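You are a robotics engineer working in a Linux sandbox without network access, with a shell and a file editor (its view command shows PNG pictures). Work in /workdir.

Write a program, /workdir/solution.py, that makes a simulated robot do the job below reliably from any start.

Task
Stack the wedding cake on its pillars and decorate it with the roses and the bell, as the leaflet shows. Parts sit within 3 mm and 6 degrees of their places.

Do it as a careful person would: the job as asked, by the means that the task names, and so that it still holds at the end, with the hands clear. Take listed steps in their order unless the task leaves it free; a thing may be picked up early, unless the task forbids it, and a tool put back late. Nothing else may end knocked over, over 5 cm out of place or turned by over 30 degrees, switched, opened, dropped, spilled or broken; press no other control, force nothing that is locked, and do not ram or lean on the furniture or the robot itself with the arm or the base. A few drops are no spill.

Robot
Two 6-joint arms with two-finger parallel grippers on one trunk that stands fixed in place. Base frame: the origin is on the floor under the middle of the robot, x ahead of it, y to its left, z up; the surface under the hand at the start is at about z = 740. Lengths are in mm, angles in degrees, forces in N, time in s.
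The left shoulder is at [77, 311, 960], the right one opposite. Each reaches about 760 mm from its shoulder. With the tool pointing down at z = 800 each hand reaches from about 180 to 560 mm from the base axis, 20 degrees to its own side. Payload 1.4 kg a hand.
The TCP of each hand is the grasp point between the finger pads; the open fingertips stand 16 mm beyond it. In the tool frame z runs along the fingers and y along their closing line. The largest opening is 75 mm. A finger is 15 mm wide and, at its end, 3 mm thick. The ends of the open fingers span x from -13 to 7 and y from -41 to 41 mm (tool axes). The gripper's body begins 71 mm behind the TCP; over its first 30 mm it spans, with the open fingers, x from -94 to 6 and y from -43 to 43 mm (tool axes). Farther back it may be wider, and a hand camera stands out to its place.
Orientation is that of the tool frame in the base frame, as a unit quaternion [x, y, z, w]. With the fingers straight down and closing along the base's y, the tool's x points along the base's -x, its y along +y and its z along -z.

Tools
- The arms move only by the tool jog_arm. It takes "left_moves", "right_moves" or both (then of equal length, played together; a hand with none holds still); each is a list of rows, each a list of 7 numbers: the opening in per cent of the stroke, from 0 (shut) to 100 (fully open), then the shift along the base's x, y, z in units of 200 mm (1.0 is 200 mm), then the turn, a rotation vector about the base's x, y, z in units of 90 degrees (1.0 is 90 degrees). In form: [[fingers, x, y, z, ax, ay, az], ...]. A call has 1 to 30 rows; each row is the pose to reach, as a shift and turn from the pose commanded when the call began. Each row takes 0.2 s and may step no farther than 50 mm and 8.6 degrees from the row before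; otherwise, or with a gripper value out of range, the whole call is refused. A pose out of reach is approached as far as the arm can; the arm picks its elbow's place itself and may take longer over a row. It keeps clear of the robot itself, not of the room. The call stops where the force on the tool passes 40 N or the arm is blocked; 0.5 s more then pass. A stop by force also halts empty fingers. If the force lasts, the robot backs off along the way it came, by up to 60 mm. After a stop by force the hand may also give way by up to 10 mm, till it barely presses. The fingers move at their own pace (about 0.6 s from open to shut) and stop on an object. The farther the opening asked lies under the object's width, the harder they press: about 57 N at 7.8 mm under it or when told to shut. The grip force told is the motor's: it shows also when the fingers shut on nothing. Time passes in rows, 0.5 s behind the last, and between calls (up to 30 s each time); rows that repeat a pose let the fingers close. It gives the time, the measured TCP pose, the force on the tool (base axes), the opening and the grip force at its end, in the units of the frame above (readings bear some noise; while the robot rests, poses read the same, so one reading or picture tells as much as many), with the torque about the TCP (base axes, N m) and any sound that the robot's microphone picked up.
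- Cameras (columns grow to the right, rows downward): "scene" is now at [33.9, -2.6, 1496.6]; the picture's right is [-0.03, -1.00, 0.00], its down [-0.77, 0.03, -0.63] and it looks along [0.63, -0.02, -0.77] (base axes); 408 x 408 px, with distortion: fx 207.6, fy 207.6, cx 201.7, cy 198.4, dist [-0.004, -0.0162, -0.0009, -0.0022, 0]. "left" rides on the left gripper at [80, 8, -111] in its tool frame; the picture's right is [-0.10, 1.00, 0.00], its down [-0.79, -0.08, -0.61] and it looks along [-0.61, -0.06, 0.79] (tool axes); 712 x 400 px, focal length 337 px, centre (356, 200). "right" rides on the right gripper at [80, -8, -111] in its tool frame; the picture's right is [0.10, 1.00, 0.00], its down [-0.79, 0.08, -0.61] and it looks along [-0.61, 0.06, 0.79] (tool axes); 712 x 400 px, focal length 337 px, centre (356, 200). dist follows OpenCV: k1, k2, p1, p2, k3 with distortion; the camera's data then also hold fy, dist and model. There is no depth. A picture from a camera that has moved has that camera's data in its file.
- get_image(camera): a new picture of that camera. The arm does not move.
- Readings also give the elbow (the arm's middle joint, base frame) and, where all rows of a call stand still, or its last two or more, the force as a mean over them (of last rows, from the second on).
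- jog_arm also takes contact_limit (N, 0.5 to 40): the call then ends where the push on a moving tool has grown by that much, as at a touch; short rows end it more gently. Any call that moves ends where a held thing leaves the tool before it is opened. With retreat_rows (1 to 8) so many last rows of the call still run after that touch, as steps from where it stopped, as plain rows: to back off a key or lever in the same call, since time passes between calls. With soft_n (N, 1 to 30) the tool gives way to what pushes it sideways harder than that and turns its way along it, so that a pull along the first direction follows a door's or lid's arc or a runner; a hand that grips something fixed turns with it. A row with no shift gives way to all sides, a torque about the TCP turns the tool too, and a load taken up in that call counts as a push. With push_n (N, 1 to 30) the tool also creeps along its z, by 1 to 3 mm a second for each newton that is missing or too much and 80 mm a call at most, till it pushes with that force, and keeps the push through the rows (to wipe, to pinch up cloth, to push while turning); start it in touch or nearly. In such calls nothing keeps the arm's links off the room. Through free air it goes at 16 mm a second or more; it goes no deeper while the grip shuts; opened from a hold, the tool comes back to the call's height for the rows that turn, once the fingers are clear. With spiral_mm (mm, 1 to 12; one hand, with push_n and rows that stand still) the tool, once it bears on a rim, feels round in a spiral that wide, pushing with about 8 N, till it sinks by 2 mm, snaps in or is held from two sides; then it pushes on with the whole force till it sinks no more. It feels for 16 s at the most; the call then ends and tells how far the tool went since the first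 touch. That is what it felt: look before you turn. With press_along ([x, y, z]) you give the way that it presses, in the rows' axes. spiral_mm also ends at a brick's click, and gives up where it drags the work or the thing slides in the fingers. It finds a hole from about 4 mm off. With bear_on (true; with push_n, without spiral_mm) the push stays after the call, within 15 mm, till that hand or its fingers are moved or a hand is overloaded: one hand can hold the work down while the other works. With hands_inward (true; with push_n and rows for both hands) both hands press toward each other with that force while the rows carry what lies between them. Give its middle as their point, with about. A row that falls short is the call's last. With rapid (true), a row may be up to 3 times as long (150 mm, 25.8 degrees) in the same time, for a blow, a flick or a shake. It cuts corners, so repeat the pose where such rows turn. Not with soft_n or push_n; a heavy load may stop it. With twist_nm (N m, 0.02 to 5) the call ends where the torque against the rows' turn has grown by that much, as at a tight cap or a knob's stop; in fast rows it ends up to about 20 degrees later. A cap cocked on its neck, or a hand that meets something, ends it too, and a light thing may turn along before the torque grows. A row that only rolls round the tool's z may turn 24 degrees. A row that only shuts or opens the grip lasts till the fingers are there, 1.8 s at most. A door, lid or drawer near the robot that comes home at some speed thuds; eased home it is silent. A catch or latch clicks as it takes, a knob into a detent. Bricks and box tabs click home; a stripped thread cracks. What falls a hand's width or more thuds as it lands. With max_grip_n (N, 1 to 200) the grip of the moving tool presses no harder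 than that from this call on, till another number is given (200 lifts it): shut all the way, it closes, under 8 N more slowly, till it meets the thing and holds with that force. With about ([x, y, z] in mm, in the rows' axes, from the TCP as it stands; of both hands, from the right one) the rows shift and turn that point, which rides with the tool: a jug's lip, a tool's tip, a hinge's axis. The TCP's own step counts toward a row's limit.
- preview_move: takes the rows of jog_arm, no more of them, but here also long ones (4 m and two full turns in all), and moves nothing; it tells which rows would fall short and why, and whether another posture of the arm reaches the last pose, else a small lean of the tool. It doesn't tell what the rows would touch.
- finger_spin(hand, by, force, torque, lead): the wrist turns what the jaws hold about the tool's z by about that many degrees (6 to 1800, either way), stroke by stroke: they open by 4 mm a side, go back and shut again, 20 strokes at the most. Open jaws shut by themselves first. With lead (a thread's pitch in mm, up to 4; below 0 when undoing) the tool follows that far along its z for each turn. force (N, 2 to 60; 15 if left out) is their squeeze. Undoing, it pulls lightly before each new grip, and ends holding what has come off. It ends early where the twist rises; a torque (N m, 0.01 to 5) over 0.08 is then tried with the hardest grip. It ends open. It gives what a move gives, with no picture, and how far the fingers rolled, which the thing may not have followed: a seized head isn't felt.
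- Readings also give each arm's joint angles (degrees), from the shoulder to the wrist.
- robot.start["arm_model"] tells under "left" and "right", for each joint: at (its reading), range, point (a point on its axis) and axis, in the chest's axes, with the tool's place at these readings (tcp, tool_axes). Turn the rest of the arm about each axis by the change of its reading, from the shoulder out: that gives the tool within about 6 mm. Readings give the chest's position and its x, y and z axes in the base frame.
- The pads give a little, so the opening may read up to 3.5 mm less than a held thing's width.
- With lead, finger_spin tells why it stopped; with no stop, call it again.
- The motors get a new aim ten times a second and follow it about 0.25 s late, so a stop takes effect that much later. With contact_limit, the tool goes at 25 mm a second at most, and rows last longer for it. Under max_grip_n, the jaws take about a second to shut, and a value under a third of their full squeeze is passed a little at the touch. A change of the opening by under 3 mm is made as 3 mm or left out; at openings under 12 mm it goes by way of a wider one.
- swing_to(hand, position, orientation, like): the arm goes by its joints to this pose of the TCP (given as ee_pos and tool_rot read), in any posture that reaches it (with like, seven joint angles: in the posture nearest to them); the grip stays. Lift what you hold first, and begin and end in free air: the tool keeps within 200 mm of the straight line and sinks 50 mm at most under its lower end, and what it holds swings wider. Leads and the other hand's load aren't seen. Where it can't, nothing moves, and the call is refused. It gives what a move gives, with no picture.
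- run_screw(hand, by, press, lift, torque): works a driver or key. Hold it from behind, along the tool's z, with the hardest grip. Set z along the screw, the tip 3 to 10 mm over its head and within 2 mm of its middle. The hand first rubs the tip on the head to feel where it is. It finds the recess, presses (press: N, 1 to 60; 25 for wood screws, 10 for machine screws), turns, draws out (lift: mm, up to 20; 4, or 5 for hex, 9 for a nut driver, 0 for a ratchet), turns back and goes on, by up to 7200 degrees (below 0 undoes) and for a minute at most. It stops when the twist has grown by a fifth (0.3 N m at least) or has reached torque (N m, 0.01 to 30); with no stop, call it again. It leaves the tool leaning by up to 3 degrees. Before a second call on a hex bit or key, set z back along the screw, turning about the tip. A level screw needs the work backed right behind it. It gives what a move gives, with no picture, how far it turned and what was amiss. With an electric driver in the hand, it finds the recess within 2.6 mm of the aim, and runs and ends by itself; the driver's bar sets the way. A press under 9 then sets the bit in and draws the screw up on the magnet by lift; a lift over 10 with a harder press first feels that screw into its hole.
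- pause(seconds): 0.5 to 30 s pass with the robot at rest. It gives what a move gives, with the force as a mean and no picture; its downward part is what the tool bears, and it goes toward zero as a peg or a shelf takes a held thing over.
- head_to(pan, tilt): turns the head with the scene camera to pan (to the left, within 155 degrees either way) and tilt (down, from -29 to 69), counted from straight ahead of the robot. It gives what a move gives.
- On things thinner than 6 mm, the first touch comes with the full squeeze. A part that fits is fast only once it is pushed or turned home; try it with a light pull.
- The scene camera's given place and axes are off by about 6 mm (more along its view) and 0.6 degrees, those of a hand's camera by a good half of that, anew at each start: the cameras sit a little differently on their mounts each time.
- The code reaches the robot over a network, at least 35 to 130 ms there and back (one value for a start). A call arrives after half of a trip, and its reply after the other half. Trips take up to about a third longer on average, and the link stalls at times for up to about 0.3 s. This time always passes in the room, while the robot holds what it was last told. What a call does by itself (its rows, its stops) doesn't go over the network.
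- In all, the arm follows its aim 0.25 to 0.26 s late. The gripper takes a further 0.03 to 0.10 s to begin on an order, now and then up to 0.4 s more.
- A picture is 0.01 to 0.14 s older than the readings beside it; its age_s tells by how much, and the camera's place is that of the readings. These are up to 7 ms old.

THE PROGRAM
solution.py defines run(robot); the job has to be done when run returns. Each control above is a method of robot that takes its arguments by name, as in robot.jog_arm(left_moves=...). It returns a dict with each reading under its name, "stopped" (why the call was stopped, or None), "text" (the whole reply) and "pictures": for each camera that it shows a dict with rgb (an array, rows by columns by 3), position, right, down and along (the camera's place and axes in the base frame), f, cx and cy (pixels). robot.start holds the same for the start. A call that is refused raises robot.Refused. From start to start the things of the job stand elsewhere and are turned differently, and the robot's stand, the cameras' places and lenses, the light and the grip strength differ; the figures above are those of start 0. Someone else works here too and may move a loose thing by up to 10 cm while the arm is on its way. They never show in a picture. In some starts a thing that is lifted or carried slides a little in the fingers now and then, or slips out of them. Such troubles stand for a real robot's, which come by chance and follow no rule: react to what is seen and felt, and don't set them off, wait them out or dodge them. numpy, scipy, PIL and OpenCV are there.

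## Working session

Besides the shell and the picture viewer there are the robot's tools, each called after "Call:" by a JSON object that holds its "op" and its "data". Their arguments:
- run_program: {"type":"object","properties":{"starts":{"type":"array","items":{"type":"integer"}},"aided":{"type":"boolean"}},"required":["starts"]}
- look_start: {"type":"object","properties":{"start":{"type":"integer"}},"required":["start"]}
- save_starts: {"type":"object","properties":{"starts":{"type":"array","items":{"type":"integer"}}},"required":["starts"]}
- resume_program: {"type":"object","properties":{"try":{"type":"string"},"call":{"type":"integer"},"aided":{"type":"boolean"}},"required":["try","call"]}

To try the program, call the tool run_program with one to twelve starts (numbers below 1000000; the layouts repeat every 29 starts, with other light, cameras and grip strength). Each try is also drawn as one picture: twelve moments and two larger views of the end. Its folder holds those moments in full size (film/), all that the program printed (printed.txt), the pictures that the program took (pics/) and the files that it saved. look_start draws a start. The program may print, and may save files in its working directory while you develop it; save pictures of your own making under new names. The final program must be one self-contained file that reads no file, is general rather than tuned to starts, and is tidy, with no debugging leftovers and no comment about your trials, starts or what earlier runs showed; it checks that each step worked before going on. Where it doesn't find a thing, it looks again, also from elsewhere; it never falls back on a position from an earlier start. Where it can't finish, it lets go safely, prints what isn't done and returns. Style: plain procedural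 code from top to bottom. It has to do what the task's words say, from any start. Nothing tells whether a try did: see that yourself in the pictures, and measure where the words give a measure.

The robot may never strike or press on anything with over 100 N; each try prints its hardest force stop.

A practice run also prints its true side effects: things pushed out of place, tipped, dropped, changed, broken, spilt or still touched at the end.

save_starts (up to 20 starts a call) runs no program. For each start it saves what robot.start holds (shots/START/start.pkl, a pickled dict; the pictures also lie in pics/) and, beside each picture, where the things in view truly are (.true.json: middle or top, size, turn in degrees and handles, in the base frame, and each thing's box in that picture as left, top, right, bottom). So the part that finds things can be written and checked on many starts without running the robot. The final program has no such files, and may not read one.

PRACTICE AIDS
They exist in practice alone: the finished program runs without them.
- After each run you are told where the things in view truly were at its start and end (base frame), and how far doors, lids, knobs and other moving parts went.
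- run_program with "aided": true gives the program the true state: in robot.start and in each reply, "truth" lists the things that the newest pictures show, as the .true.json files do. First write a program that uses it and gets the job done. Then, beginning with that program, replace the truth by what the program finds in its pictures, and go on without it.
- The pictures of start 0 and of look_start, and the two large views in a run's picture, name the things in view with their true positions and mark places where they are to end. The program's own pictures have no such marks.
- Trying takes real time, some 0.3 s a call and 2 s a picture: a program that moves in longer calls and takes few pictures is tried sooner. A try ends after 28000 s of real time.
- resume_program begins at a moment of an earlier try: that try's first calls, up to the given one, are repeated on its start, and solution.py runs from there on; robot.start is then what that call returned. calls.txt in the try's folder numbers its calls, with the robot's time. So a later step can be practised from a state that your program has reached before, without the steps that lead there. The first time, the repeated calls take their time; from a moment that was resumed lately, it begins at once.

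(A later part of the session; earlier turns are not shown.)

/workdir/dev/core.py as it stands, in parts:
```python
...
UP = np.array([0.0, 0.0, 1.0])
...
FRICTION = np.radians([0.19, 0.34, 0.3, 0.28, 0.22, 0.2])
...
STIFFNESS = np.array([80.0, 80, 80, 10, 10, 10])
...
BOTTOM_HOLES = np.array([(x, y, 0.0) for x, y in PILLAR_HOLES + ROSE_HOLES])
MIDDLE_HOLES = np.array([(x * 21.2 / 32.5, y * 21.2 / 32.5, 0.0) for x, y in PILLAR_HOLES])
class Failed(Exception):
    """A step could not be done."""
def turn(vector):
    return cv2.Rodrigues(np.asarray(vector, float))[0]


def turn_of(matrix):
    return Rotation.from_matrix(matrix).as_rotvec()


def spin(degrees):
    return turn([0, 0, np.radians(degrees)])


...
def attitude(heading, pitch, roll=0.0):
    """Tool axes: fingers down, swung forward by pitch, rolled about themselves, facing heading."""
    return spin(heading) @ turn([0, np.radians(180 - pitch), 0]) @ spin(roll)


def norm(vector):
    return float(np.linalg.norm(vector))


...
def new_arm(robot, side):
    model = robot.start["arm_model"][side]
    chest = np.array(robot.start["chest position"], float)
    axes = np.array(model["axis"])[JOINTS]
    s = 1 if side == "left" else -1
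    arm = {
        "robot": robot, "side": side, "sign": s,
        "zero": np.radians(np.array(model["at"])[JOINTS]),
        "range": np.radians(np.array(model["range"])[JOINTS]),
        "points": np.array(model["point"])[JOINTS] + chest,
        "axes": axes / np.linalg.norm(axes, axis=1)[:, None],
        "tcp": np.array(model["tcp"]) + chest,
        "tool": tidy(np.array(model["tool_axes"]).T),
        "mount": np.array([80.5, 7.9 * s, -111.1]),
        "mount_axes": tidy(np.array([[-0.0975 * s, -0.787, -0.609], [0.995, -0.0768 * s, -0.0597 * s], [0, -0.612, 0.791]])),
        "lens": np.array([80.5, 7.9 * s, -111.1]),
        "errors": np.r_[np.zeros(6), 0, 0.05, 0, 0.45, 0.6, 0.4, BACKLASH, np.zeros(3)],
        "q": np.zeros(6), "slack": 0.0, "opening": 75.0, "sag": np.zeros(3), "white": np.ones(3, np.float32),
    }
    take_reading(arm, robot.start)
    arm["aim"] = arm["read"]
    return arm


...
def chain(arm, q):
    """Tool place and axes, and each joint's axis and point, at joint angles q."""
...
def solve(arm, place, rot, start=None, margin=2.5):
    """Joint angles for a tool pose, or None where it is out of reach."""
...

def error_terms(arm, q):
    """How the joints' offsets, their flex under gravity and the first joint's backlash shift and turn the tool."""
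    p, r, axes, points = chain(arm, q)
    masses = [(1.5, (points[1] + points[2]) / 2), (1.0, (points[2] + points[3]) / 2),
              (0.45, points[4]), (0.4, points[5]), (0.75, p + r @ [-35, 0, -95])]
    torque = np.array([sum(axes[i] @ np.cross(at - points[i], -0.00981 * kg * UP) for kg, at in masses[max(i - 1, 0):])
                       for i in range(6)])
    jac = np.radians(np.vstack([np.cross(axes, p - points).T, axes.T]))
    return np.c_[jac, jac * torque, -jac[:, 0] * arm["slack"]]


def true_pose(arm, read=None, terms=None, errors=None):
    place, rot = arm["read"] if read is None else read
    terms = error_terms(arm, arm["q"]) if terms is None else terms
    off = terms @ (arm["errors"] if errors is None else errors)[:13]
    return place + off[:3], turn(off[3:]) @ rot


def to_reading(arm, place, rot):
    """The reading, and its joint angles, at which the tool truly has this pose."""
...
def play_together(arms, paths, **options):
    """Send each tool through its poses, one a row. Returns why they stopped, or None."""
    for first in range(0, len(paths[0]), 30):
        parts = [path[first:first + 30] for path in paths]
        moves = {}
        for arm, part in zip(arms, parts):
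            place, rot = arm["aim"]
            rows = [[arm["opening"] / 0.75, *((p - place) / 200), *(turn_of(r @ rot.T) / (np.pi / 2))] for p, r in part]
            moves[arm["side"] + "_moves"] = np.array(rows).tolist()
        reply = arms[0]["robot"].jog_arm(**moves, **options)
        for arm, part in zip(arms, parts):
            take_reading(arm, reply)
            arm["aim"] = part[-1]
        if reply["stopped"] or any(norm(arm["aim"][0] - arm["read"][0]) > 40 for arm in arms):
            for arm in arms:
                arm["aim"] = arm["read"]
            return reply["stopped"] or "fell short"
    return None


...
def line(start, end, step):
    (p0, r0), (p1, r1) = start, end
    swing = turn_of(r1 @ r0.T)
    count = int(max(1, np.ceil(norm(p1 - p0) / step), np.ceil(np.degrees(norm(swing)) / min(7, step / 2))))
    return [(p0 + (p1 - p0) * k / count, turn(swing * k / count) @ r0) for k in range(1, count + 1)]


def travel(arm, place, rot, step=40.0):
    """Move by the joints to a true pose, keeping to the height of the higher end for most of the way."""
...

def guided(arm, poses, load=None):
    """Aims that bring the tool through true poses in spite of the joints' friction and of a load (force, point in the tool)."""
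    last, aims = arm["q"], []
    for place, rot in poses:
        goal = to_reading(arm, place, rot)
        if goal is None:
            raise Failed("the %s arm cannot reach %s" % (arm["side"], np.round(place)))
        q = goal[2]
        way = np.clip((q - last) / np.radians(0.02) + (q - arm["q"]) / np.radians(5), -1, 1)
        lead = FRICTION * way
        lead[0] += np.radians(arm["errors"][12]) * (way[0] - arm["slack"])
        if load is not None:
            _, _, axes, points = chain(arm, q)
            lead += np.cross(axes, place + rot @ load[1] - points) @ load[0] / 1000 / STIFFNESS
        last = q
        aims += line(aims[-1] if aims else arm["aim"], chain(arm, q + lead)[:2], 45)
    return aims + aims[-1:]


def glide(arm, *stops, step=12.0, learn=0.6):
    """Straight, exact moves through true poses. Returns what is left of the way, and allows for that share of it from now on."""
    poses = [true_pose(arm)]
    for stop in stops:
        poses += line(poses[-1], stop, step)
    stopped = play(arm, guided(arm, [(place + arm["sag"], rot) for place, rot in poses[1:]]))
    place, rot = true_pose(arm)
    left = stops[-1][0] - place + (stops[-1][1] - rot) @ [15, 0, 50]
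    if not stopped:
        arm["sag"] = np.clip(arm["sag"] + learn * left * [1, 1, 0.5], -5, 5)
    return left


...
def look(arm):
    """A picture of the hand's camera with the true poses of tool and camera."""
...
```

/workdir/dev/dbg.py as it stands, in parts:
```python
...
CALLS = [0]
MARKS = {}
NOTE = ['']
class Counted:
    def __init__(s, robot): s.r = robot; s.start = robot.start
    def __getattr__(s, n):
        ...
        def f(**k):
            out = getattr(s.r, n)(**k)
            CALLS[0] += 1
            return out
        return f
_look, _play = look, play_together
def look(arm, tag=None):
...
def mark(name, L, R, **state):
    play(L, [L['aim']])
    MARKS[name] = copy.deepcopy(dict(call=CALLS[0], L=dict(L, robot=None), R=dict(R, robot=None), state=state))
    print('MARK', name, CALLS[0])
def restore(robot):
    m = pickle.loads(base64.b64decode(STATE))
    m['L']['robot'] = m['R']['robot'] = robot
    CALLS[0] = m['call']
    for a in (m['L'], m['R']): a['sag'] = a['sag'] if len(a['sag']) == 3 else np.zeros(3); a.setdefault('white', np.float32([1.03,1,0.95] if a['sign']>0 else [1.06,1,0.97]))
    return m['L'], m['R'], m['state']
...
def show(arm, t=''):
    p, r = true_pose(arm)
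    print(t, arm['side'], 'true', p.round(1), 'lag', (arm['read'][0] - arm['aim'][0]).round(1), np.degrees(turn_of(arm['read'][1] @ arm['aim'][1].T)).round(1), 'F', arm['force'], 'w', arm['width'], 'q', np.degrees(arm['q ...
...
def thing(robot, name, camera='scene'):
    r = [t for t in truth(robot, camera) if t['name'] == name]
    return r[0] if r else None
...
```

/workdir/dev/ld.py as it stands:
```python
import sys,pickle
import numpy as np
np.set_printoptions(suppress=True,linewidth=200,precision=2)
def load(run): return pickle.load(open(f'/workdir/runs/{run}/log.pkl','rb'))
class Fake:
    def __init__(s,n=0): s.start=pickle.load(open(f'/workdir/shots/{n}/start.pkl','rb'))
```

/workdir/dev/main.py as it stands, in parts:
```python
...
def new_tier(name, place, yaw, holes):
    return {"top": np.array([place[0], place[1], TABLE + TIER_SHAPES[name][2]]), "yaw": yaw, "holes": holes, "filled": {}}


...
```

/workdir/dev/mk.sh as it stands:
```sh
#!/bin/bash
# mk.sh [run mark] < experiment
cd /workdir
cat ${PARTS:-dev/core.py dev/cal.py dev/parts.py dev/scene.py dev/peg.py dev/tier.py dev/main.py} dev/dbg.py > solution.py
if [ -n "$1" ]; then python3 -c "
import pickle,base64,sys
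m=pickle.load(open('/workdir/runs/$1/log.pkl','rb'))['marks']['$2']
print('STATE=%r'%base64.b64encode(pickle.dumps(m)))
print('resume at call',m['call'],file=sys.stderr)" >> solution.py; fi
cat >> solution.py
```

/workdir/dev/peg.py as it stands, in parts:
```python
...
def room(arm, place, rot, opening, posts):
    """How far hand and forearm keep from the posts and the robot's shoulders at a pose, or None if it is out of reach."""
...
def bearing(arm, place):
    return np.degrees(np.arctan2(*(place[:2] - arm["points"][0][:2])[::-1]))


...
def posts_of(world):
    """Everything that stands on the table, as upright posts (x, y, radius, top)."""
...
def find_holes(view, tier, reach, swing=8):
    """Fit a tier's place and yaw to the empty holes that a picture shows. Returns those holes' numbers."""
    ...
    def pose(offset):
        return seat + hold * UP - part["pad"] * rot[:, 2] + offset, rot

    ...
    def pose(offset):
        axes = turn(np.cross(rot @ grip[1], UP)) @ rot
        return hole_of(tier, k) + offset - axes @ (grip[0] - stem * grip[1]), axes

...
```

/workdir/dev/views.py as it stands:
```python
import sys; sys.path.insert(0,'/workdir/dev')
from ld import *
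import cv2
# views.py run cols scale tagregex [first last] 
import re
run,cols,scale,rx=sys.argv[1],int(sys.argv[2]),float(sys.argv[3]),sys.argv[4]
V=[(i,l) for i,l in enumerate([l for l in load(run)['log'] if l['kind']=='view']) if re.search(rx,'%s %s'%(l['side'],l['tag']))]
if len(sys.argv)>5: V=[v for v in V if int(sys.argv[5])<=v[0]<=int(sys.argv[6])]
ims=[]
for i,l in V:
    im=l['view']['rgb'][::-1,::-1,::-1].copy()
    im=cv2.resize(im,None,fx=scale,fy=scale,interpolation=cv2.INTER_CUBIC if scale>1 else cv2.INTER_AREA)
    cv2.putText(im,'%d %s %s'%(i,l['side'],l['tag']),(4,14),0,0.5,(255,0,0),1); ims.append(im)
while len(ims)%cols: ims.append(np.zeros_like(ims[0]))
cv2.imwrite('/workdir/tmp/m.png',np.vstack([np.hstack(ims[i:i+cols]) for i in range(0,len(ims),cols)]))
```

View /workdir/tmp/m.png

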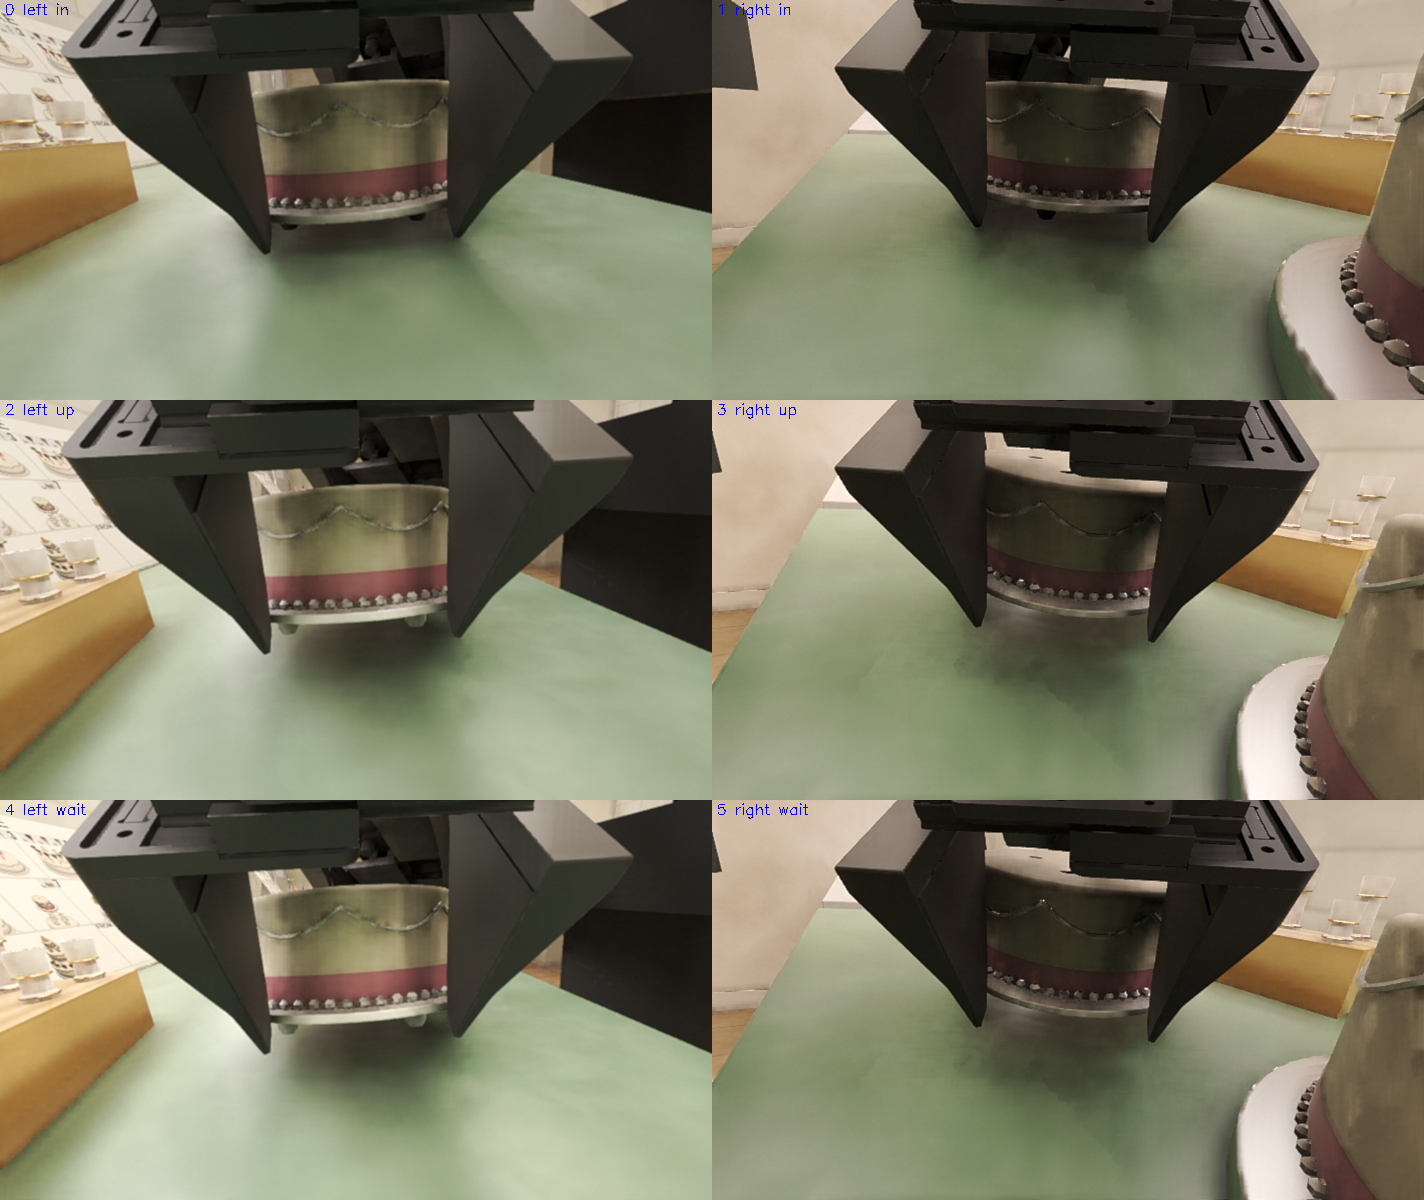

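```bash
cd /workdir; cat > tmp/w.py <<'E'
import sys,time; sys.path.insert(0,'/workdir/dev')
from ld import *
for f in 'core cal parts scene peg tier main'.split(): exec(open(f'/workdir/dev/{f}.py').read())
import json
def things(n):
    T=json.load(open(f'/workdir/shots/{n}/pics/000_scene.true.json'))
    return T if isinstance(T,list) else T.get('things',T)
L,R=new_arm(Fake(0),'left'),new_arm(Fake(0),'right')
def world_of(n):
    T=things(n); N={t['name']:t for t in T}
    W={'tiers':{},'stock':{'left':[],'right':[]},'racks':[]}
    for k,h in (('bottom',BOTTOM_HOLES),('middle',MIDDLE_HOLES),('top',np.zeros((1,3)))):
        t=N[k+' tier']; W['tiers'][k]=new_tier(k,t['centre'],t['yaw']+90,h)
    for t in T:
        if t['name'] in('tall pillar','short pillar'): W['stock']['left'].append((t['name'],np.r_[t['centre'][:2],790.]))
        if t['name']=='rose pick': W['stock']['right'].append(('red rose',np.r_[t['centre'][:2],770.]))
        if t['name']=='bell topper': W['stock']['right'].append(('bell',np.r_[t['centre'][:2],770.]))
    return W
E
cat > tmp/p1.py <<'E'
exec(open('/workdir/tmp/w.py').read())
def cradle(c,z,h,p):
    r=attitude(h,p)
    return np.r_[c[:2],z]-61.5*spin(h)[:,0]-r@[-7,0,11.],r
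for n in range(20):
    W=world_of(n); B=W['tiers']['bottom']; M=W['tiers'].pop('middle')
    B['filled']={k:'tall pillar' if k<4 else 'red rose' for k in range(10)}
    P=posts_of(W); d=(B['yaw']-M['yaw']+30)%90-30
    print(n,M['top'][:2],B['top'][:2],'d',d,len(W['stock']['left']))
    for p in (42,36):
        s=''
        for arm,H in ((L,range(-130,-9,5)),(R,range(10,131,5))):
            for c,z in ((M['top'],752),(B['top'],866),(B['top'],895)):
                r=[room(arm,*cradle(c,z,h,p),75,P) for h in H]
                ok=[h for h,x in zip(H,r) if x is not None and x>3]
                s+=' %s'%([min(ok),max(ok)] if ok else None)
            s+=' |'
        print('   ',p,s)
E
python3 tmp/p1.py
```

```text
0 [357. 212.] [407. -27.] d 2.0 8
    42  [-95, -40] [-125, -10] [-120, -10] | [40, 65] [10, 125] [10, 120] |
    36  [-100, -40] [-125, -10] [-120, -10] | [40, 65] [10, 125] [10, 125] |
1 [351. 221.] [429. -33.] d 22.0 8
    42  [-95, -45] [-120, -10] [-115, -10] | [45, 75] [10, 120] [10, 115] |
    36  [-100, -45] [-120, -10] [-120, -10] | [45, 75] [10, 125] [10, 120] |
2 [417. 221.] [386. -53.] d -30.0 8
    42  [-95, -10] [-125, -10] [-125, -10] | [10, 110] [10, 125] [10, 120] |
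    36  [-100, -10] [-130, -10] [-125, -10] | [10, 50] [10, 130] [10, 125] |
3 [334. 208.] [409. -49.] d 0.0 8
    42  [-95, -50] [-125, -10] [-120, -10] | [50, 75] [10, 125] [10, 120] |
    36  [-100, -50] [-125, -10] [-120, -10] | [50, 75] [10, 125] [10, 120] |
4 [364. 216.] [469. -54.] d -24.0 8
    42  [-95, -40] [-110, -10] [-110, -10] | [40, 80] [10, 110] [10, 110] |
    36  [-100, -35] [-110, -10] [-110, -10] | [35, 85] [10, 115] [10, 110] |
5 [430. 194.] [386. -51.] d 2.0 8
    42  [-100, -10] [-130, -10] [-125, -10] | [10, 110] [10, 125] [10, 125] |
    36  [-105, -10] [-130, -10] [-125, -10] | [10, 45] [10, 130] [10, 125] |
6 [428. 225.] [387. -44.] d 57.0 8
    42  [-95, -10] [-130, -10] [-125, -10] | [10, 50] [10, 125] [10, 125] |
    36  [-100, -10] [-130, -10] [-125, -10] | [10, 50] [10, 130] [10, 125] |
7 [335. 222.] [416. -47.] d 16.0 8
    42  [-95, -50] [-120, -10] [-120, -10] | [50, 75] [10, 120] [10, 120] |
    36  [-100, -50] [-125, -10] [-120, -10] | [50, 75] [10, 125] [10, 120] |
8 [344. 213.] [432. -62.] d 27.0 8
    42  [-95, -45] [-120, -10] [-115, -10] | [45, 80] [10, 120] [10, 115] |
    36  [-100, -45] [-120, -10] [-115, -10] | [45, 80] [10, 120] [10, 115] |
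9 [347. 203.] [393. -56.] d -15.0 8
    42  [-95, -45] [-125, -10] [-125, -10] | [45, 65] [10, 125] [10, 120] |
    36  [-105, -45] [-130, -10] [-125, -10] | [45, 65] [10, 125] [10, 125] |
10 [338. 216.] [463. -36.] d 15.0 8
    42  [-95, -50] [-115, -10] [-110, -10] | [50, 85] [10, 115] [10, 110] |
    36  [-100, -50] [-115, -10] [-110, -10] | [50, 85] [10, 115] [10, 110] |
11 [308. 188.] [467. -54.] d 11.0 8
    42  [-100, -60] [-110, -10] [-110, -10] | [60, 95] [10, 110] [10, 110] |
    36  [-105, -60] [-110, -10] [-110, -10] | [60, 95] [10, 115] [10, 110] |
12 [365. 235.] [430. -57.] d -7.0 8
    42  [-90, -35] [-120, -10] [-115, -10] | [35, 75] [10, 120] [10, 115] |
    36  [-95, -35] [-120, -10] [-115, -10] | [35, 75] [10, 120] [10, 120] |
13 [331. 224.] [471. -42.] d 1.0 8
    42  [-90, -50] [-110, -10] [-110, -10] | [50, 90] [10, 110] [10, 110] |
    36  [-100, -50] [-110, -10] [-110, -10] | [50, 90] [10, 115] [10, 110] |
14 [325. 207.] [453. -48.] d -4.0 8
    42  [-95, -50] [-115, -10] [-110, -10] | [50, 85] [10, 115] [10, 110] |
    36  [-100, -50] [-115, -10] [-110, -10] | [50, 85] [10, 115] [10, 115] |
15 [402. 202.] [431. -65.] d -1.0 8
    42  [-100, -15] [-120, -10] [-115, -10] | [15, 65] [10, 120] [10, 115] |
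    36  [-105, -15] [-120, -10] [-115, -10] | [15, 65] [10, 120] [10, 115] |
16 [320. 223.] [446. -67.] d 8.0 8
    42  [-90, -55] [-115, -10] [-115, -10] | [55, 130] [10, 115] [10, 110] |
    36  [-95, -55] [-115, -10] [-110, -10] | [55, 130] [10, 120] [10, 115] |
17 [398. 191.] [471. -52.] d -12.0 8
    42  [-100, -20] [-110, -10] [-110, -10] | [20, 70] [10, 110] [10, 110] |
    36  [-105, -15] [-110, -10] [-105, -10] | [15, 70] [10, 115] [10, 110] |
18 [342. 216.] [394. -63.] d 56.0 8
    42  [-95, -45] [-125, -10] [-125, -10] | [45, 125] [10, 120] [10, 120] |
    36  [-100, -45] [-125, -10] [-125, -10] | [45, 125] [10, 125] [10, 125] |
19 [392. 200.] [390. -66.] d 0.0 8
    42  [-100, -25] [-125, -10] [-125, -10] | [25, 55] [10, 120] [10, 120] |
    36  [-105, -20] [-130, -10] [-125, -10] | [20, 55] [10, 125] [10, 125] |
```

```bash
cd /workdir; cp -r dev tmp/dev_031; python3 - <<'E'
import re
s=open('dev/core.py').read()
s=s.replace('''"opening": 75.0, "sag": np.zeros(3), "white"''','''"opening": 75.0, "sag": np.zeros(3), "push": np.zeros(6), "white"''')
s=s.replace('''    """How the joints' offsets, their flex under gravity and the first joint's backlash shift and turn the tool."""''','''    """How the joints' offsets, their flex under load and the first joint's backlash shift and turn the tool."""''')
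s=s.replace('''    jac = np.radians(np.vstack([np.cross(axes, p - points).T, axes.T]))
    return np.c_[jac, jac * torque, -jac[:, 0] * arm["slack"]]''','''    jac = np.radians(np.vstack([np.cross(axes, p - points).T, axes.T]))
    return np.c_[jac, jac * (torque - effort(arm, q)), -jac[:, 0] * arm["slack"]]''')
s=s.replace('''def error_terms(arm, q):''','''def effort(arm, q):
    """The joints' torques (N m) for the force and the moment (N mm) with which the tool is meant to push."""
    p, _, axes, points = chain(arm, q)
    return (np.cross(axes, p - points) @ arm["push"][:3] + axes @ arm["push"][3:]) / 1000


def error_terms(arm, q):''')
old=s[s.index('def guided('):s.index('def glide(')]
new='''def guided(arm, poses, pushes=None):
    """Aims that bring the tool through true poses in spite of the joints' friction, pushing at each as told."""
    last, aims = arm["q"], []
    for (place, rot), arm["push"] in zip(poses, pushes or [np.zeros(6)] * len(poses)):
        goal = to_reading(arm, place, rot)
        if goal is None:
            raise Failed("the %s arm cannot reach %s" % (arm["side"], np.round(place)))
        q = goal[2]
        way = np.clip((q - last) / np.radians(0.02) + (q - arm["q"]) / np.radians(5), -1, 1)
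        lead = FRICTION * way + effort(arm, q) / STIFFNESS
        lead[0] += np.radians(arm["errors"][12]) * (way[0] - arm["slack"])
        last = q
        aims += line(aims[-1] if aims else arm["aim"], chain(arm, q + lead)[:2], 45)
    return aims + aims[-1:]


'''
s=s.replace(old,new)
s=s.replace('''norm(arm["aim"][0] - arm["read"][0]) > 40 for''','''norm(arm["aim"][0] - arm["read"][0]) > 40 + 4 * norm(arm["push"][:3]) for''')
open('dev/core.py','w').write(s)
s=open('dev/dbg.py').read()
s=s.replace("a.setdefault('white',","a.setdefault('push',np.zeros(6)); a.setdefault('white',")
open('dev/dbg.py','w').write(s)
E
cat > dev/tier.py <<'E'


# ---------------------------------------------------------------- the middle tier, between two open hands

RIM_TOUCH = np.array([[-7.0, -37.5, 11], [-7.0, 37.5, 11]])
MIDDLE_WEIGHT = 5.0
SQUEEZE = 6.0


def cradle(centre, heading, gap=0.0):
    """The tool's pose at which both open fingers stand a gap away from the rim of the plate with this centre."""
    rot = attitude(heading, 42)
    return centre - (61.5 + gap) * spin(heading)[:, 0] - rot @ RIM_TOUCH.mean(0), rot


def touches(pose):
    return pose[0] + RIM_TOUCH @ pose[1].T


def rigid_terms(points):
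    """How a small shift and turn about the origin move points."""
    return np.vstack([np.c_[np.eye(3), np.cross(np.eye(3), point).T] for point in points])


def cradle_pushes(headings, squeeze, weight):
    """Each hand's force and moment that squeeze the plate, bear a weight and balance each other."""
    poses = [cradle(np.zeros(3), heading) for heading in headings]
    points = np.vstack([touches(pose) for pose in poses])
    balance, forces = rigid_terms(points).T, -squeeze * points.ravel() / 72
    forces += np.linalg.pinv(balance) @ (np.r_[weight * UP, 0, 0, 0] - balance @ forces)
    return [rigid_terms(touches(pose) - pose[0]).T @ part for pose, part in zip(poses, forces.reshape(2, 6))]


def bear(arms, hold, step=6.0, learn=0.0, **changes):
    """Take both hands evenly to a changed hold. Returns the shift and turn by which the plate is off."""
    start, keys = dict(hold), ("centres", "headings", "gap", "squeeze", "weight")
    hold.update(changes)
    count = int(1 + max(np.abs(hold[key] - start[key]).max() / most for key, most in zip(keys, (step, step / 4, step, 0.8, 0.8))))
    poses, pushes = [], []
    for share in np.arange(1, count + 1) / count:
        centres, headings, gap, squeeze, weight = [start[key] + share * (hold[key] - start[key]) for key in keys]
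        near = [cradle(np.zeros(3), heading, gap) for heading in headings]
        swing = turn(hold["bias"][3:])
        poses.append([(centre + hold["bias"][:3] + swing @ place, swing @ rot) for centre, (place, rot) in zip(centres, near)])
        pushes.append(cradle_pushes(headings, squeeze, weight))
    paths = [guided(arm, [pose[k] for pose in poses], [push[k] for push in pushes]) for k, arm in enumerate(arms)]
    stopped = play_together(arms, [path + path[-1:] * (1 + max(map(len, paths)) - len(path)) for path in paths])
    if stopped:
        raise Failed("the hands were stopped: " + stopped)
    points = np.vstack([touches(pose) for pose in near])
    found = np.vstack([touches(true_pose(arm)) - centre for arm, centre in zip(arms, centres)])
    off = np.linalg.lstsq(rigid_terms(points), (found - points).ravel(), rcond=None)[0]
    hold["bias"] = hold["bias"] - learn * off
    print("bear", off[:3], np.degrees(off[3:]), "res", (found - points - (rigid_terms(points) @ off).reshape(4, 3)).round(1).tolist(),
          [np.degrees(turn_of(spin(-h) @ true_pose(arm)[1] @ rot.T @ spin(h))).round(1) for arm, (_, rot), h in zip(arms, near, headings)])
    return off


def look_at(arm, world, point, distance, offset=0):
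    """A picture of a point from about this distance, taken from a free place turned by offset about it."""
    for pitch in range(10, 56, 5):
        rot = attitude(bearing(arm, point) + offset, pitch)
        place = point - rot @ (arm["lens"] + arm["mount_axes"] @ [0, -0.3 * distance, distance])
        place[2] = max(place[2], point[2] + 60)
        if (room(arm, place, rot, 75, posts_of(world)) or 0) > 15:
            break
    arm["opening"] = 75
    travel(arm, place, rot)
    return look(arm)
E
dev/mk.sh 031_start0 roses <<'E'
def T(robot):
    t=thing(robot,'middle tier'); print('      TRUE',t and (t['centre'],t['yaw'],t['tilt']))
def experiment(robot):
    L,R,S=restore(robot); W=S['W']; M=W['tiers']['middle']; B=W['tiers']['bottom']; A=[L,R]
    T(robot); cs=[]
    for a in A:
        v=look_at(a,W,M['top'],190); print(find_holes(v,M,45,46),M['top'],M['yaw'])
        v=look_at(a,W,M['top'],170); print(find_holes(v,M,10),M['top'],M['yaw']); cs.append(M['top']-52*UP)
        travel(a,*cradle(cs[-1]+130*UP,[-90,60][len(cs)-1],25))
    H=dict(centres=np.array(cs)+130*UP,headings=np.array([-90.,60]),gap=25,squeeze=0,weight=0,bias=np.zeros(6))
    bear(A,H,centres=np.array(cs)+20*UP,gap=12,step=15,learn=1)
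    bear(A,H,centres=np.array(cs),step=5,learn=1); look(L,'by'); look(R,'by')
    mark('by',L,R,W=W,H=H)
    bear(A,H,gap=0,step=3); T(robot); look(L,'touch'); look(R,'touch')
    bear(A,H,squeeze=SQUEEZE); T(robot); look(L,'squeeze'); look(R,'squeeze')
    bear(A,H,weight=5); T(robot)
    bear(A,H,centres=H['centres']+20*UP,step=3,learn=0.8); T(robot); look(L,'up'); look(R,'up')
    bear(A,H,centres=H['centres']+10*UP,step=3,learn=0.8); T(robot)
    bear(A,H,centres=H['centres']+10*UP,step=3,learn=0.8); T(robot); look(L,'up'); look(R,'up'); show(L); show(R)
E
```

```text
resume at call 271
```

Call:
{"op": "resume_program", "data": {"try": "031_start0", "call": 271, "aided": true}}

```text
start 0: the program crashed; ended at 513 s after 21 calls; force stops 0; side effects: wc middle is still touched; picture: runs/032_start0/film.png
truly, at the start (base frame, mm): bottom tier middle [407.0, -27.0, 778.0], turned -91.0 degrees; middle tier middle [357.0, 212.0, 773.0], turned -93.0 degrees; top tier middle [365.0, -219.0, 768.0], turned -110.0 degrees; bell topper middle [486.0, -406.0, 778.0], turned -105.0 degrees; tall pillar middle [593.0, 307.0, 793.0], turned -83.0 degrees; short pillar middle [539.0, 300.0, 788.0], turned -83.0 degrees; tall pillar middle [599.0, 255.0, 793.0], turned -83.0 degrees; short pillar middle [546.0, 248.0, 788.0], turned -83.0 degrees; tall pillar middle [606.0, 204.0, 793.0], turned -83.0 degrees; short pillar middle [552.0, 197.0, 788.0], turned -83.0 degrees; tall pillar middle [612.0, 152.0, 793.0], turned -83.0 degrees; short pillar middle [559.0, 145.0, 788.0], turned -83.0 degrees; rose pick middle [575.0, -306.0, 770.0], turned -105.0 degrees; rose pick middle [502.0, -348.0, 770.0], turned -105.0 degrees; rose pick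 middle [533.0, -232.0, 770.0], turned -105.0 degrees; rose pick middle [560.0, -364.0, 770.0], turned -105.0 degrees
truly, at the end (base frame, mm): bottom tier middle [407.0, -27.0, 778.0], turned -91.0 degrees; middle tier middle [360.0, 210.0, 773.0], turned -95.0 degrees; top tier middle [365.0, -219.0, 768.0], turned -110.0 degrees; bell topper middle [486.0, -406.0, 778.0], turned -105.0 degrees; short pillar middle [539.0, 300.0, 788.0], turned -83.0 degrees; short pillar middle [546.0, 248.0, 788.0], turned -83.0 degrees; tall pillar middle [440.0, 5.0, 820.0], turned -110.0 degrees; short pillar middle [552.0, 197.0, 788.0], turned -83.0 degrees; tall pillar middle [438.0, -60.0, 820.0], turned -100.0 degrees; short pillar middle [559.0, 145.0, 788.0], turned -83.0 degrees; rose pick middle [394.0, 52.0, 817.0], turned -12.0 degrees; pillar rack middle [576.0, 226.0, 765.0], turned -83.0 degrees
      TRUE ([357.0, 212.0, 773.0], -93.0, 0)
[np.int64(0), np.int64(1), np.int64(2), np.int64(3)] [356.67 214.43 805.09] -3.4189317938367734
[np.int64(0), np.int64(1), np.int64(2), np.int64(3)] [356.57 214.07 804.79] -3.429001729114754
[np.int64(0), np.int64(1), np.int64(2), np.int64(3)] [358.83 212.59 805.73] -3.4398587381746757
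[np.int64(0), np.int64(1), np.int64(2), np.int64(3)] [358.34 212.72 805.63] -3.4706906898228427
bear [-1.62 -0.32 -0.97] [ 0.07  0.07 -0.35] res [[0.1, 0.0, 0.1], [0.1, 0.2, -0.1], [-0.0, 0.1, 0.1], [-0.2, -0.3, -0.1]] [array([-0.2,  0.4, -0.2]), array([0. , 0.3, 0. ])]
bear [-0.82 -0.77 -0.24] [ 0.31 -0.27  0.07] res [[0.1, -0.2, 0.0], [0.1, -0.0, -0.0], [0.1, 0.3, 0.0], [-0.2, -0.1, -0.0]] [array([0.2, 0.1, 0.2]), array([-0.1,  0.3,  0.4])]
MARK by 287
bear [-1.25  0.48 -0.42] [0.07 0.33 0.9 ] res [[0.2, 1.7, 0.4], [0.1, 1.1, -0.3], [-0.3, -1.7, 0.3], [0.0, -1.1, -0.4]] [array([-0.9, -0.1,  0.4]), array([-0.2,  1. ,  0.4])]
      TRUE ([358.0, 211.0, 773.0], -94.0, 0)
STOP fell short
Traceback (most recent call last):
  File "solution.py", line 1029, in run
    try: experiment(Counted(robot))
         ~~~~~~~~~~^^^^^^^^^^^^^^^^
  File "solution.py", line 1046, in experiment
    bear(A,H,squeeze=SQUEEZE); T(robot); look(L,'squeeze'); look(R,'squeeze')
    ~~~~^^^^^^^^^^^^^^^^^^^^^
  File "solution.py", line 915, in bear
    raise Failed("the hands were stopped: " + stopped)
<run_path>.Failed: the hands were stopped: fell short
```

```bash
cd /workdir; tail -5 runs/032_start0/calls.txt | cut -c1-900; python3 - <<'E'
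exec(open('/workdir/tmp/w.py').read())
for l in load('032_start0')['log'][-8:]:
    if l['kind']=='play':
        a=L if l['side']=='left' else R
        qa=solve(a,*l['aim'],l['q'],margin=-9)
        print(l['side'],l['read'][0],l['aim'][0],l['force'],np.degrees(l['q']),l['true'][0])
for a,k,q in ((L,0,[-12,33,123,35,50,-108]),(R,1,[60,46,102,-10,91,0])):
    a['push']=cradle_pushes([-90,60],6,0)[k]; print(a['push'],effort(a,np.radians(q)),np.degrees(effort(a,np.radians(q))/STIFFNESS))
    q=np.radians(q); print(chain(a,q+effort(a,q)/STIFFNESS)[0]-chain(a,q)[0])
E
python3 dev/views.py 032_start0 2 1 . 1 7
```

```text
288 509.7 s jog_arm
289 509.9 s get_image
290 510.0 s get_image
291 510.2 s get_image
292 512.9 s jog_arm
left [358.9 298.  758. ] [358.66 297.49 756.57] [-0.1 -0.2  1.5] [ -14.32   32.85  122.55   36.2    49.76 -110.31] [355.66 299.96 756.16]
left [357.6 286.9 757.8] [361.85 284.63 759.92] [ 0.9  1.1 -0.8] [ -12.31   32.65  123.02   35.35   49.45 -107.86] [354.47 290.   755.99]
right [322.3 147.8 759.1] [324.25 150.6  759.08] [-0.9 -2.1  0.8] [ 59.5   46.28 100.99  -8.49  88.9   -2.47] [320.84 147.21 756.96]
left [355.3 281.5 760.6] [331.11 248.53 770.  ] [1.9 7.  0.4] [ -12.2    32.86  122.65   36.67   47.81 -107.17] [353.31 286.62 757.91]
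right [323.1 152.6 762.4] [339.23 213.46 827.56] [-2.8 -9.3 -0.3] [ 59.41  46.25 100.81  -9.38  88.2   -1.71] [320.84 149.11 757.47]
[ -2.56  -9.56  -0.   -33.38   8.94 -32.19] [ 2.91  0.94  1.93  1.03 -1.32  0.08] [ 2.08  0.67  1.38  5.93 -7.57  0.47]
[-29.39 -35.74   9.9 ]
[ 2.56  9.56 -0.   33.38 -8.94 32.19] [ 1.39 -1.95 -3.71 -2.02 -0.47  0.1 ] [  0.99  -1.4   -2.65 -11.59  -2.71   0.57]
[13.4  59.87 60.03]
```

View /workdir/tmp/m.png

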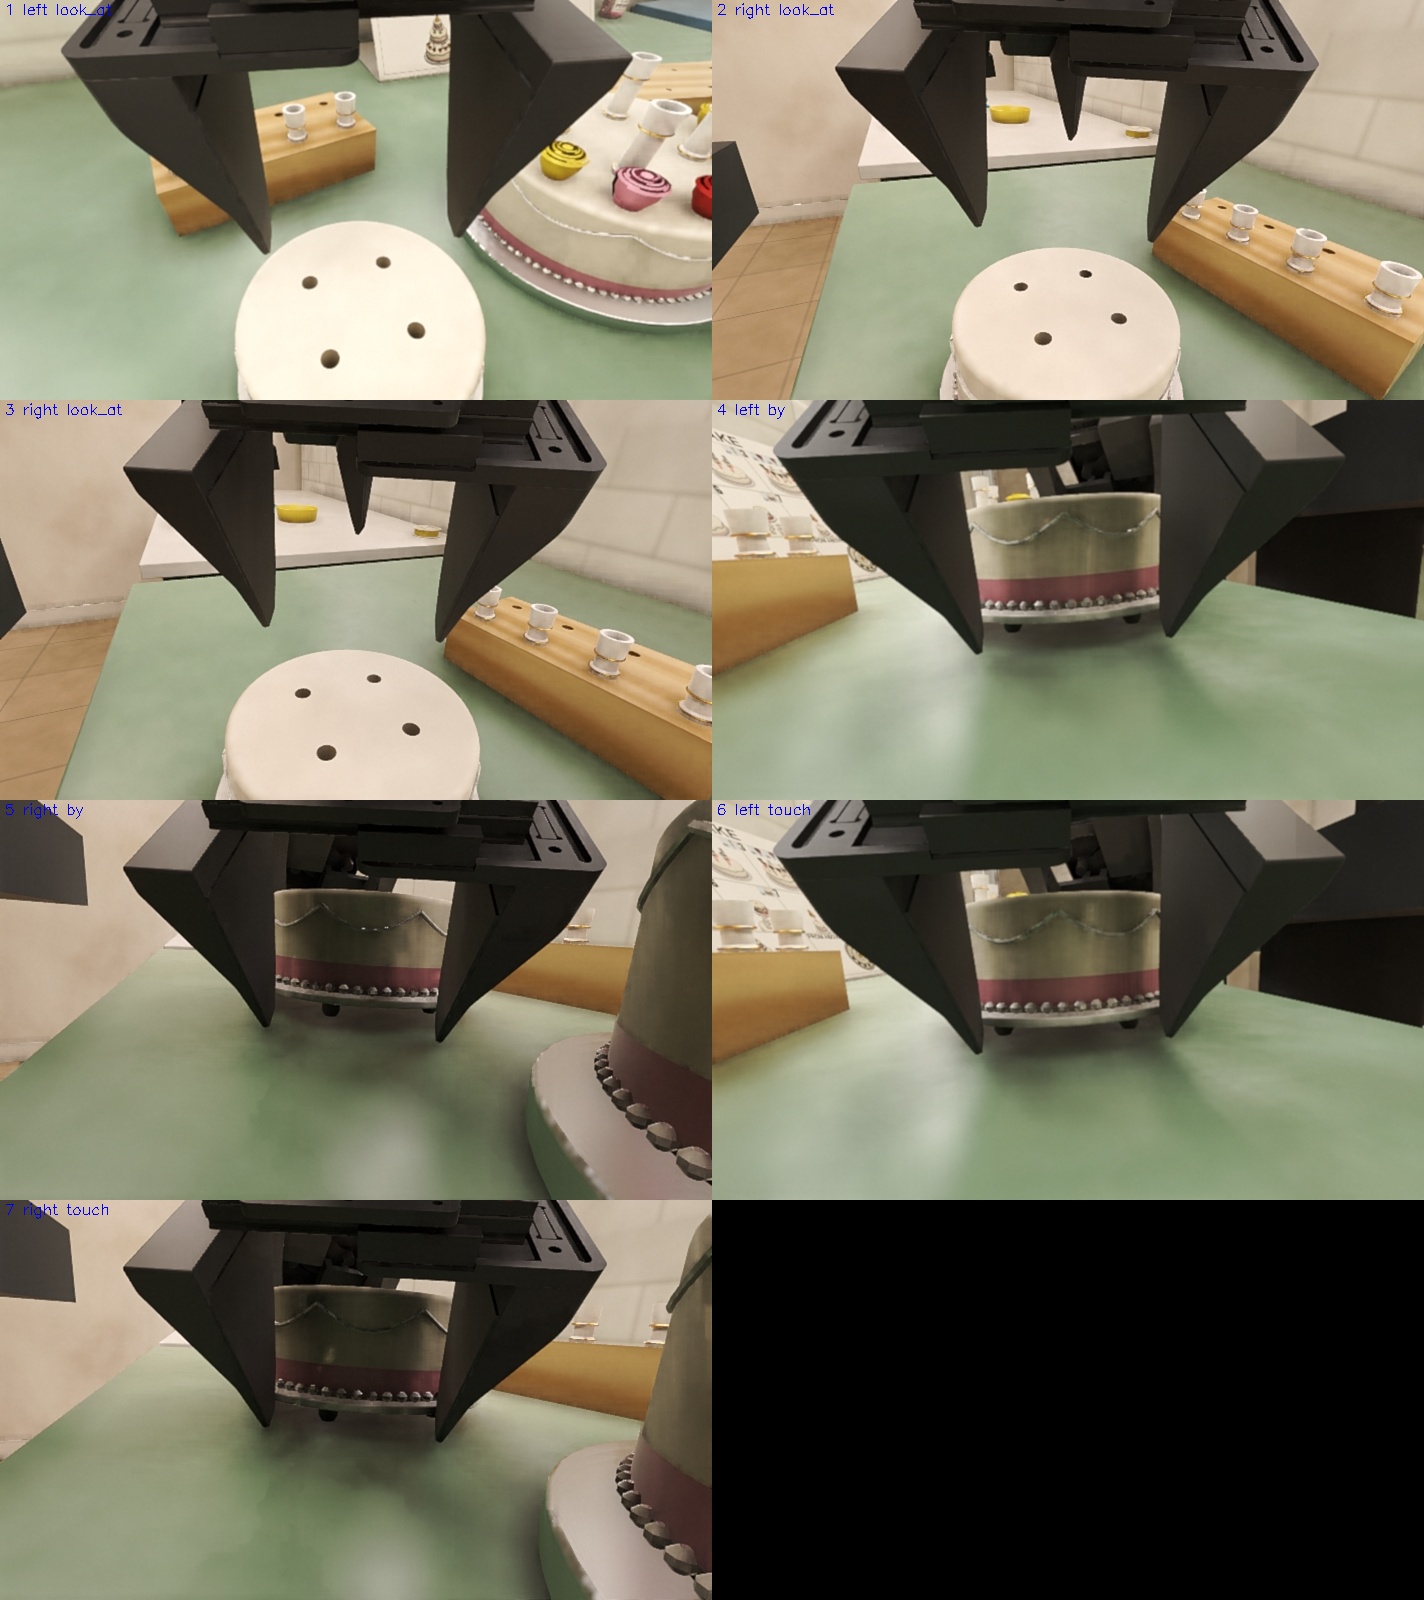

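```bash
cd /workdir; sed -i 's/> 40 + 4 \* norm(arm\["push"\]\[:3\])/> 40 + 10 * norm(arm["push"][:3])/' dev/core.py
python3 - <<'E'
s=open('/workdir/dev/dbg.py').read()
s=s.replace("""            CALLS[0] += 1
""","""            CALLS[0] += 1
            head = out.get('text', '').split('time_s')[0].strip()
            if n == 'jog_arm' and head not in HEADS: HEADS.add(head); print('TEXT', CALLS[0], head[:300])
""").replace("NOTE = ['']","NOTE = ['']\nHEADS = set()")
s+='''def T(robot, name='middle tier'):
    t=thing(robot,name); print('      TRUE',t and (t['centre'],t['yaw'],t['tilt']))
'''
open('/workdir/dev/dbg.py','w').write(s)
E
dev/mk.sh 032_start0 by <<'E'
def experiment(robot):
    L,R,S=restore(robot); W=S['W']; H=S['H']; M=W['tiers']['middle']; B=W['tiers']['bottom']; A=[L,R]
    bear(A,H,gap=1,step=3); T(robot); look(L,'touch'); look(R,'touch')
    bear(A,H,squeeze=SQUEEZE); T(robot); look(L,'squeeze'); look(R,'squeeze'); show(L); show(R)
    bear(A,H,weight=5); T(robot)
    bear(A,H,centres=H['centres']+20*UP,step=3,learn=0.8); T(robot); look(L,'up'); look(R,'up')
    bear(A,H,centres=H['centres']+10*UP,step=3,learn=0.8); T(robot)
    bear(A,H,centres=H['centres']+10*UP,step=3,learn=0.8); T(robot); look(L,'up'); look(R,'up'); show(L); show(R)
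    bear(A,H,centres=H['centres']+105*UP,learn=0.8); T(robot); print(H['centres'])
    bear(A,H,centres=np.array([B['top']+85*UP]*2),headings=H['headings']+B['yaw']-M['yaw'],learn=0.8); T(robot); print(H['centres']); look(L,'over'); look(R,'over')
    bear(A,H,centres=H['centres']-10*UP,step=2,learn=0.8); T(robot)
    bear(A,H,centres=H['centres']-6*UP,step=1,learn=0.8); T(robot); look(L,'low'); look(R,'low'); show(L); show(R)
    mark('low',L,R,W=W,H=H)
E
```

```text
resume at call 287
```

Call:
{"op": "resume_program", "data": {"try": "032_start0", "call": 287, "aided": true}}

```text
start 0: the program crashed; ended at 513 s after 5 calls; force stops 0; side effects: none; picture: runs/033_start0/film.png
truly, at the start (base frame, mm): bottom tier middle [407.0, -27.0, 778.0], turned -91.0 degrees; middle tier middle [357.0, 212.0, 773.0], turned -93.0 degrees; top tier middle [365.0, -219.0, 768.0], turned -110.0 degrees; bell topper middle [486.0, -406.0, 778.0], turned -105.0 degrees; tall pillar middle [593.0, 307.0, 793.0], turned -83.0 degrees; short pillar middle [539.0, 300.0, 788.0], turned -83.0 degrees; tall pillar middle [599.0, 255.0, 793.0], turned -83.0 degrees; short pillar middle [546.0, 248.0, 788.0], turned -83.0 degrees; tall pillar middle [606.0, 204.0, 793.0], turned -83.0 degrees; short pillar middle [552.0, 197.0, 788.0], turned -83.0 degrees; tall pillar middle [612.0, 152.0, 793.0], turned -83.0 degrees; short pillar middle [559.0, 145.0, 788.0], turned -83.0 degrees; rose pick middle [575.0, -306.0, 770.0], turned -105.0 degrees; rose pick middle [502.0, -348.0, 770.0], turned -105.0 degrees; rose pick middle [533.0, -232.0, 770.0], turned -105.0 degrees; rose pick middle [560.0, -364.0, 770.0], turned -105.0 degrees
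truly, at the end (base frame, mm): bottom tier middle [407.0, -27.0, 778.0], turned -91.0 degrees; middle tier middle [360.0, 210.0, 773.0], turned -94.0 degrees; top tier middle [365.0, -219.0, 768.0], turned -110.0 degrees; bell topper middle [486.0, -406.0, 778.0], turned -105.0 degrees; short pillar middle [539.0, 300.0, 788.0], turned -83.0 degrees; short pillar middle [546.0, 248.0, 788.0], turned -83.0 degrees; tall pillar middle [440.0, 5.0, 820.0], turned -110.0 degrees; short pillar middle [552.0, 197.0, 788.0], turned -83.0 degrees; tall pillar middle [438.0, -60.0, 820.0], turned -100.0 degrees; short pillar middle [559.0, 145.0, 788.0], turned -83.0 degrees; rose pick middle [394.0, 52.0, 817.0], turned -12.0 degrees; pillar rack middle [576.0, 226.0, 765.0], turned -83.0 degrees
TEXT 288 
bear [-0.43  0.62 -0.13] [0.36 0.15 0.52] res [[0.4, 1.4, 0.4], [0.4, 1.3, -0.3], [-0.4, -1.4, 0.3], [-0.3, -1.3, -0.4]] [array([-0.6, -0.1,  0.5]), array([-0.2,  1.3,  0.5])]
      TRUE ([358.0, 211.0, 773.0], -93.0, 0)
STOP stopped in row 10 (right hand): the arm was blocked (hand on something outside); the commanded pose is now the measured one
Traceback (most recent call last):
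  File "solution.py", line 1032, in run
    try: experiment(Counted(robot))
         ~~~~~~~~~~^^^^^^^^^^^^^^^^
  File "solution.py", line 1040, in experiment
    bear(A,H,squeeze=SQUEEZE); T(robot); look(L,'squeeze'); look(R,'squeeze'); show(L); show(R)
    ~~~~^^^^^^^^^^^^^^^^^^^^^
  File "solution.py", line 915, in bear
    raise Failed("the hands were stopped: " + stopped)
<run_path>.Failed: the hands were stopped: stopped in row 10 (right hand): the arm was blocked (hand on something outside); the commanded pose is now the measured one
```

```bash
cd /workdir; dev/mk.sh 032_start0 by <<'E'
def experiment(robot):
    L,R,S=restore(robot); W=S['W']; H=S['H']; M=W['tiers']['middle']; B=W['tiers']['bottom']; A=[L,R]
    bear(A,H,gap=1,step=3)
    for s in np.arange(1,8,.5):
        bear(A,H,squeeze=s); print(s); show(L); show(R)
        if play_together(A,[[L['aim']]*8,[R['aim']]*8]): break
E
```

```text
resume at call 287
```

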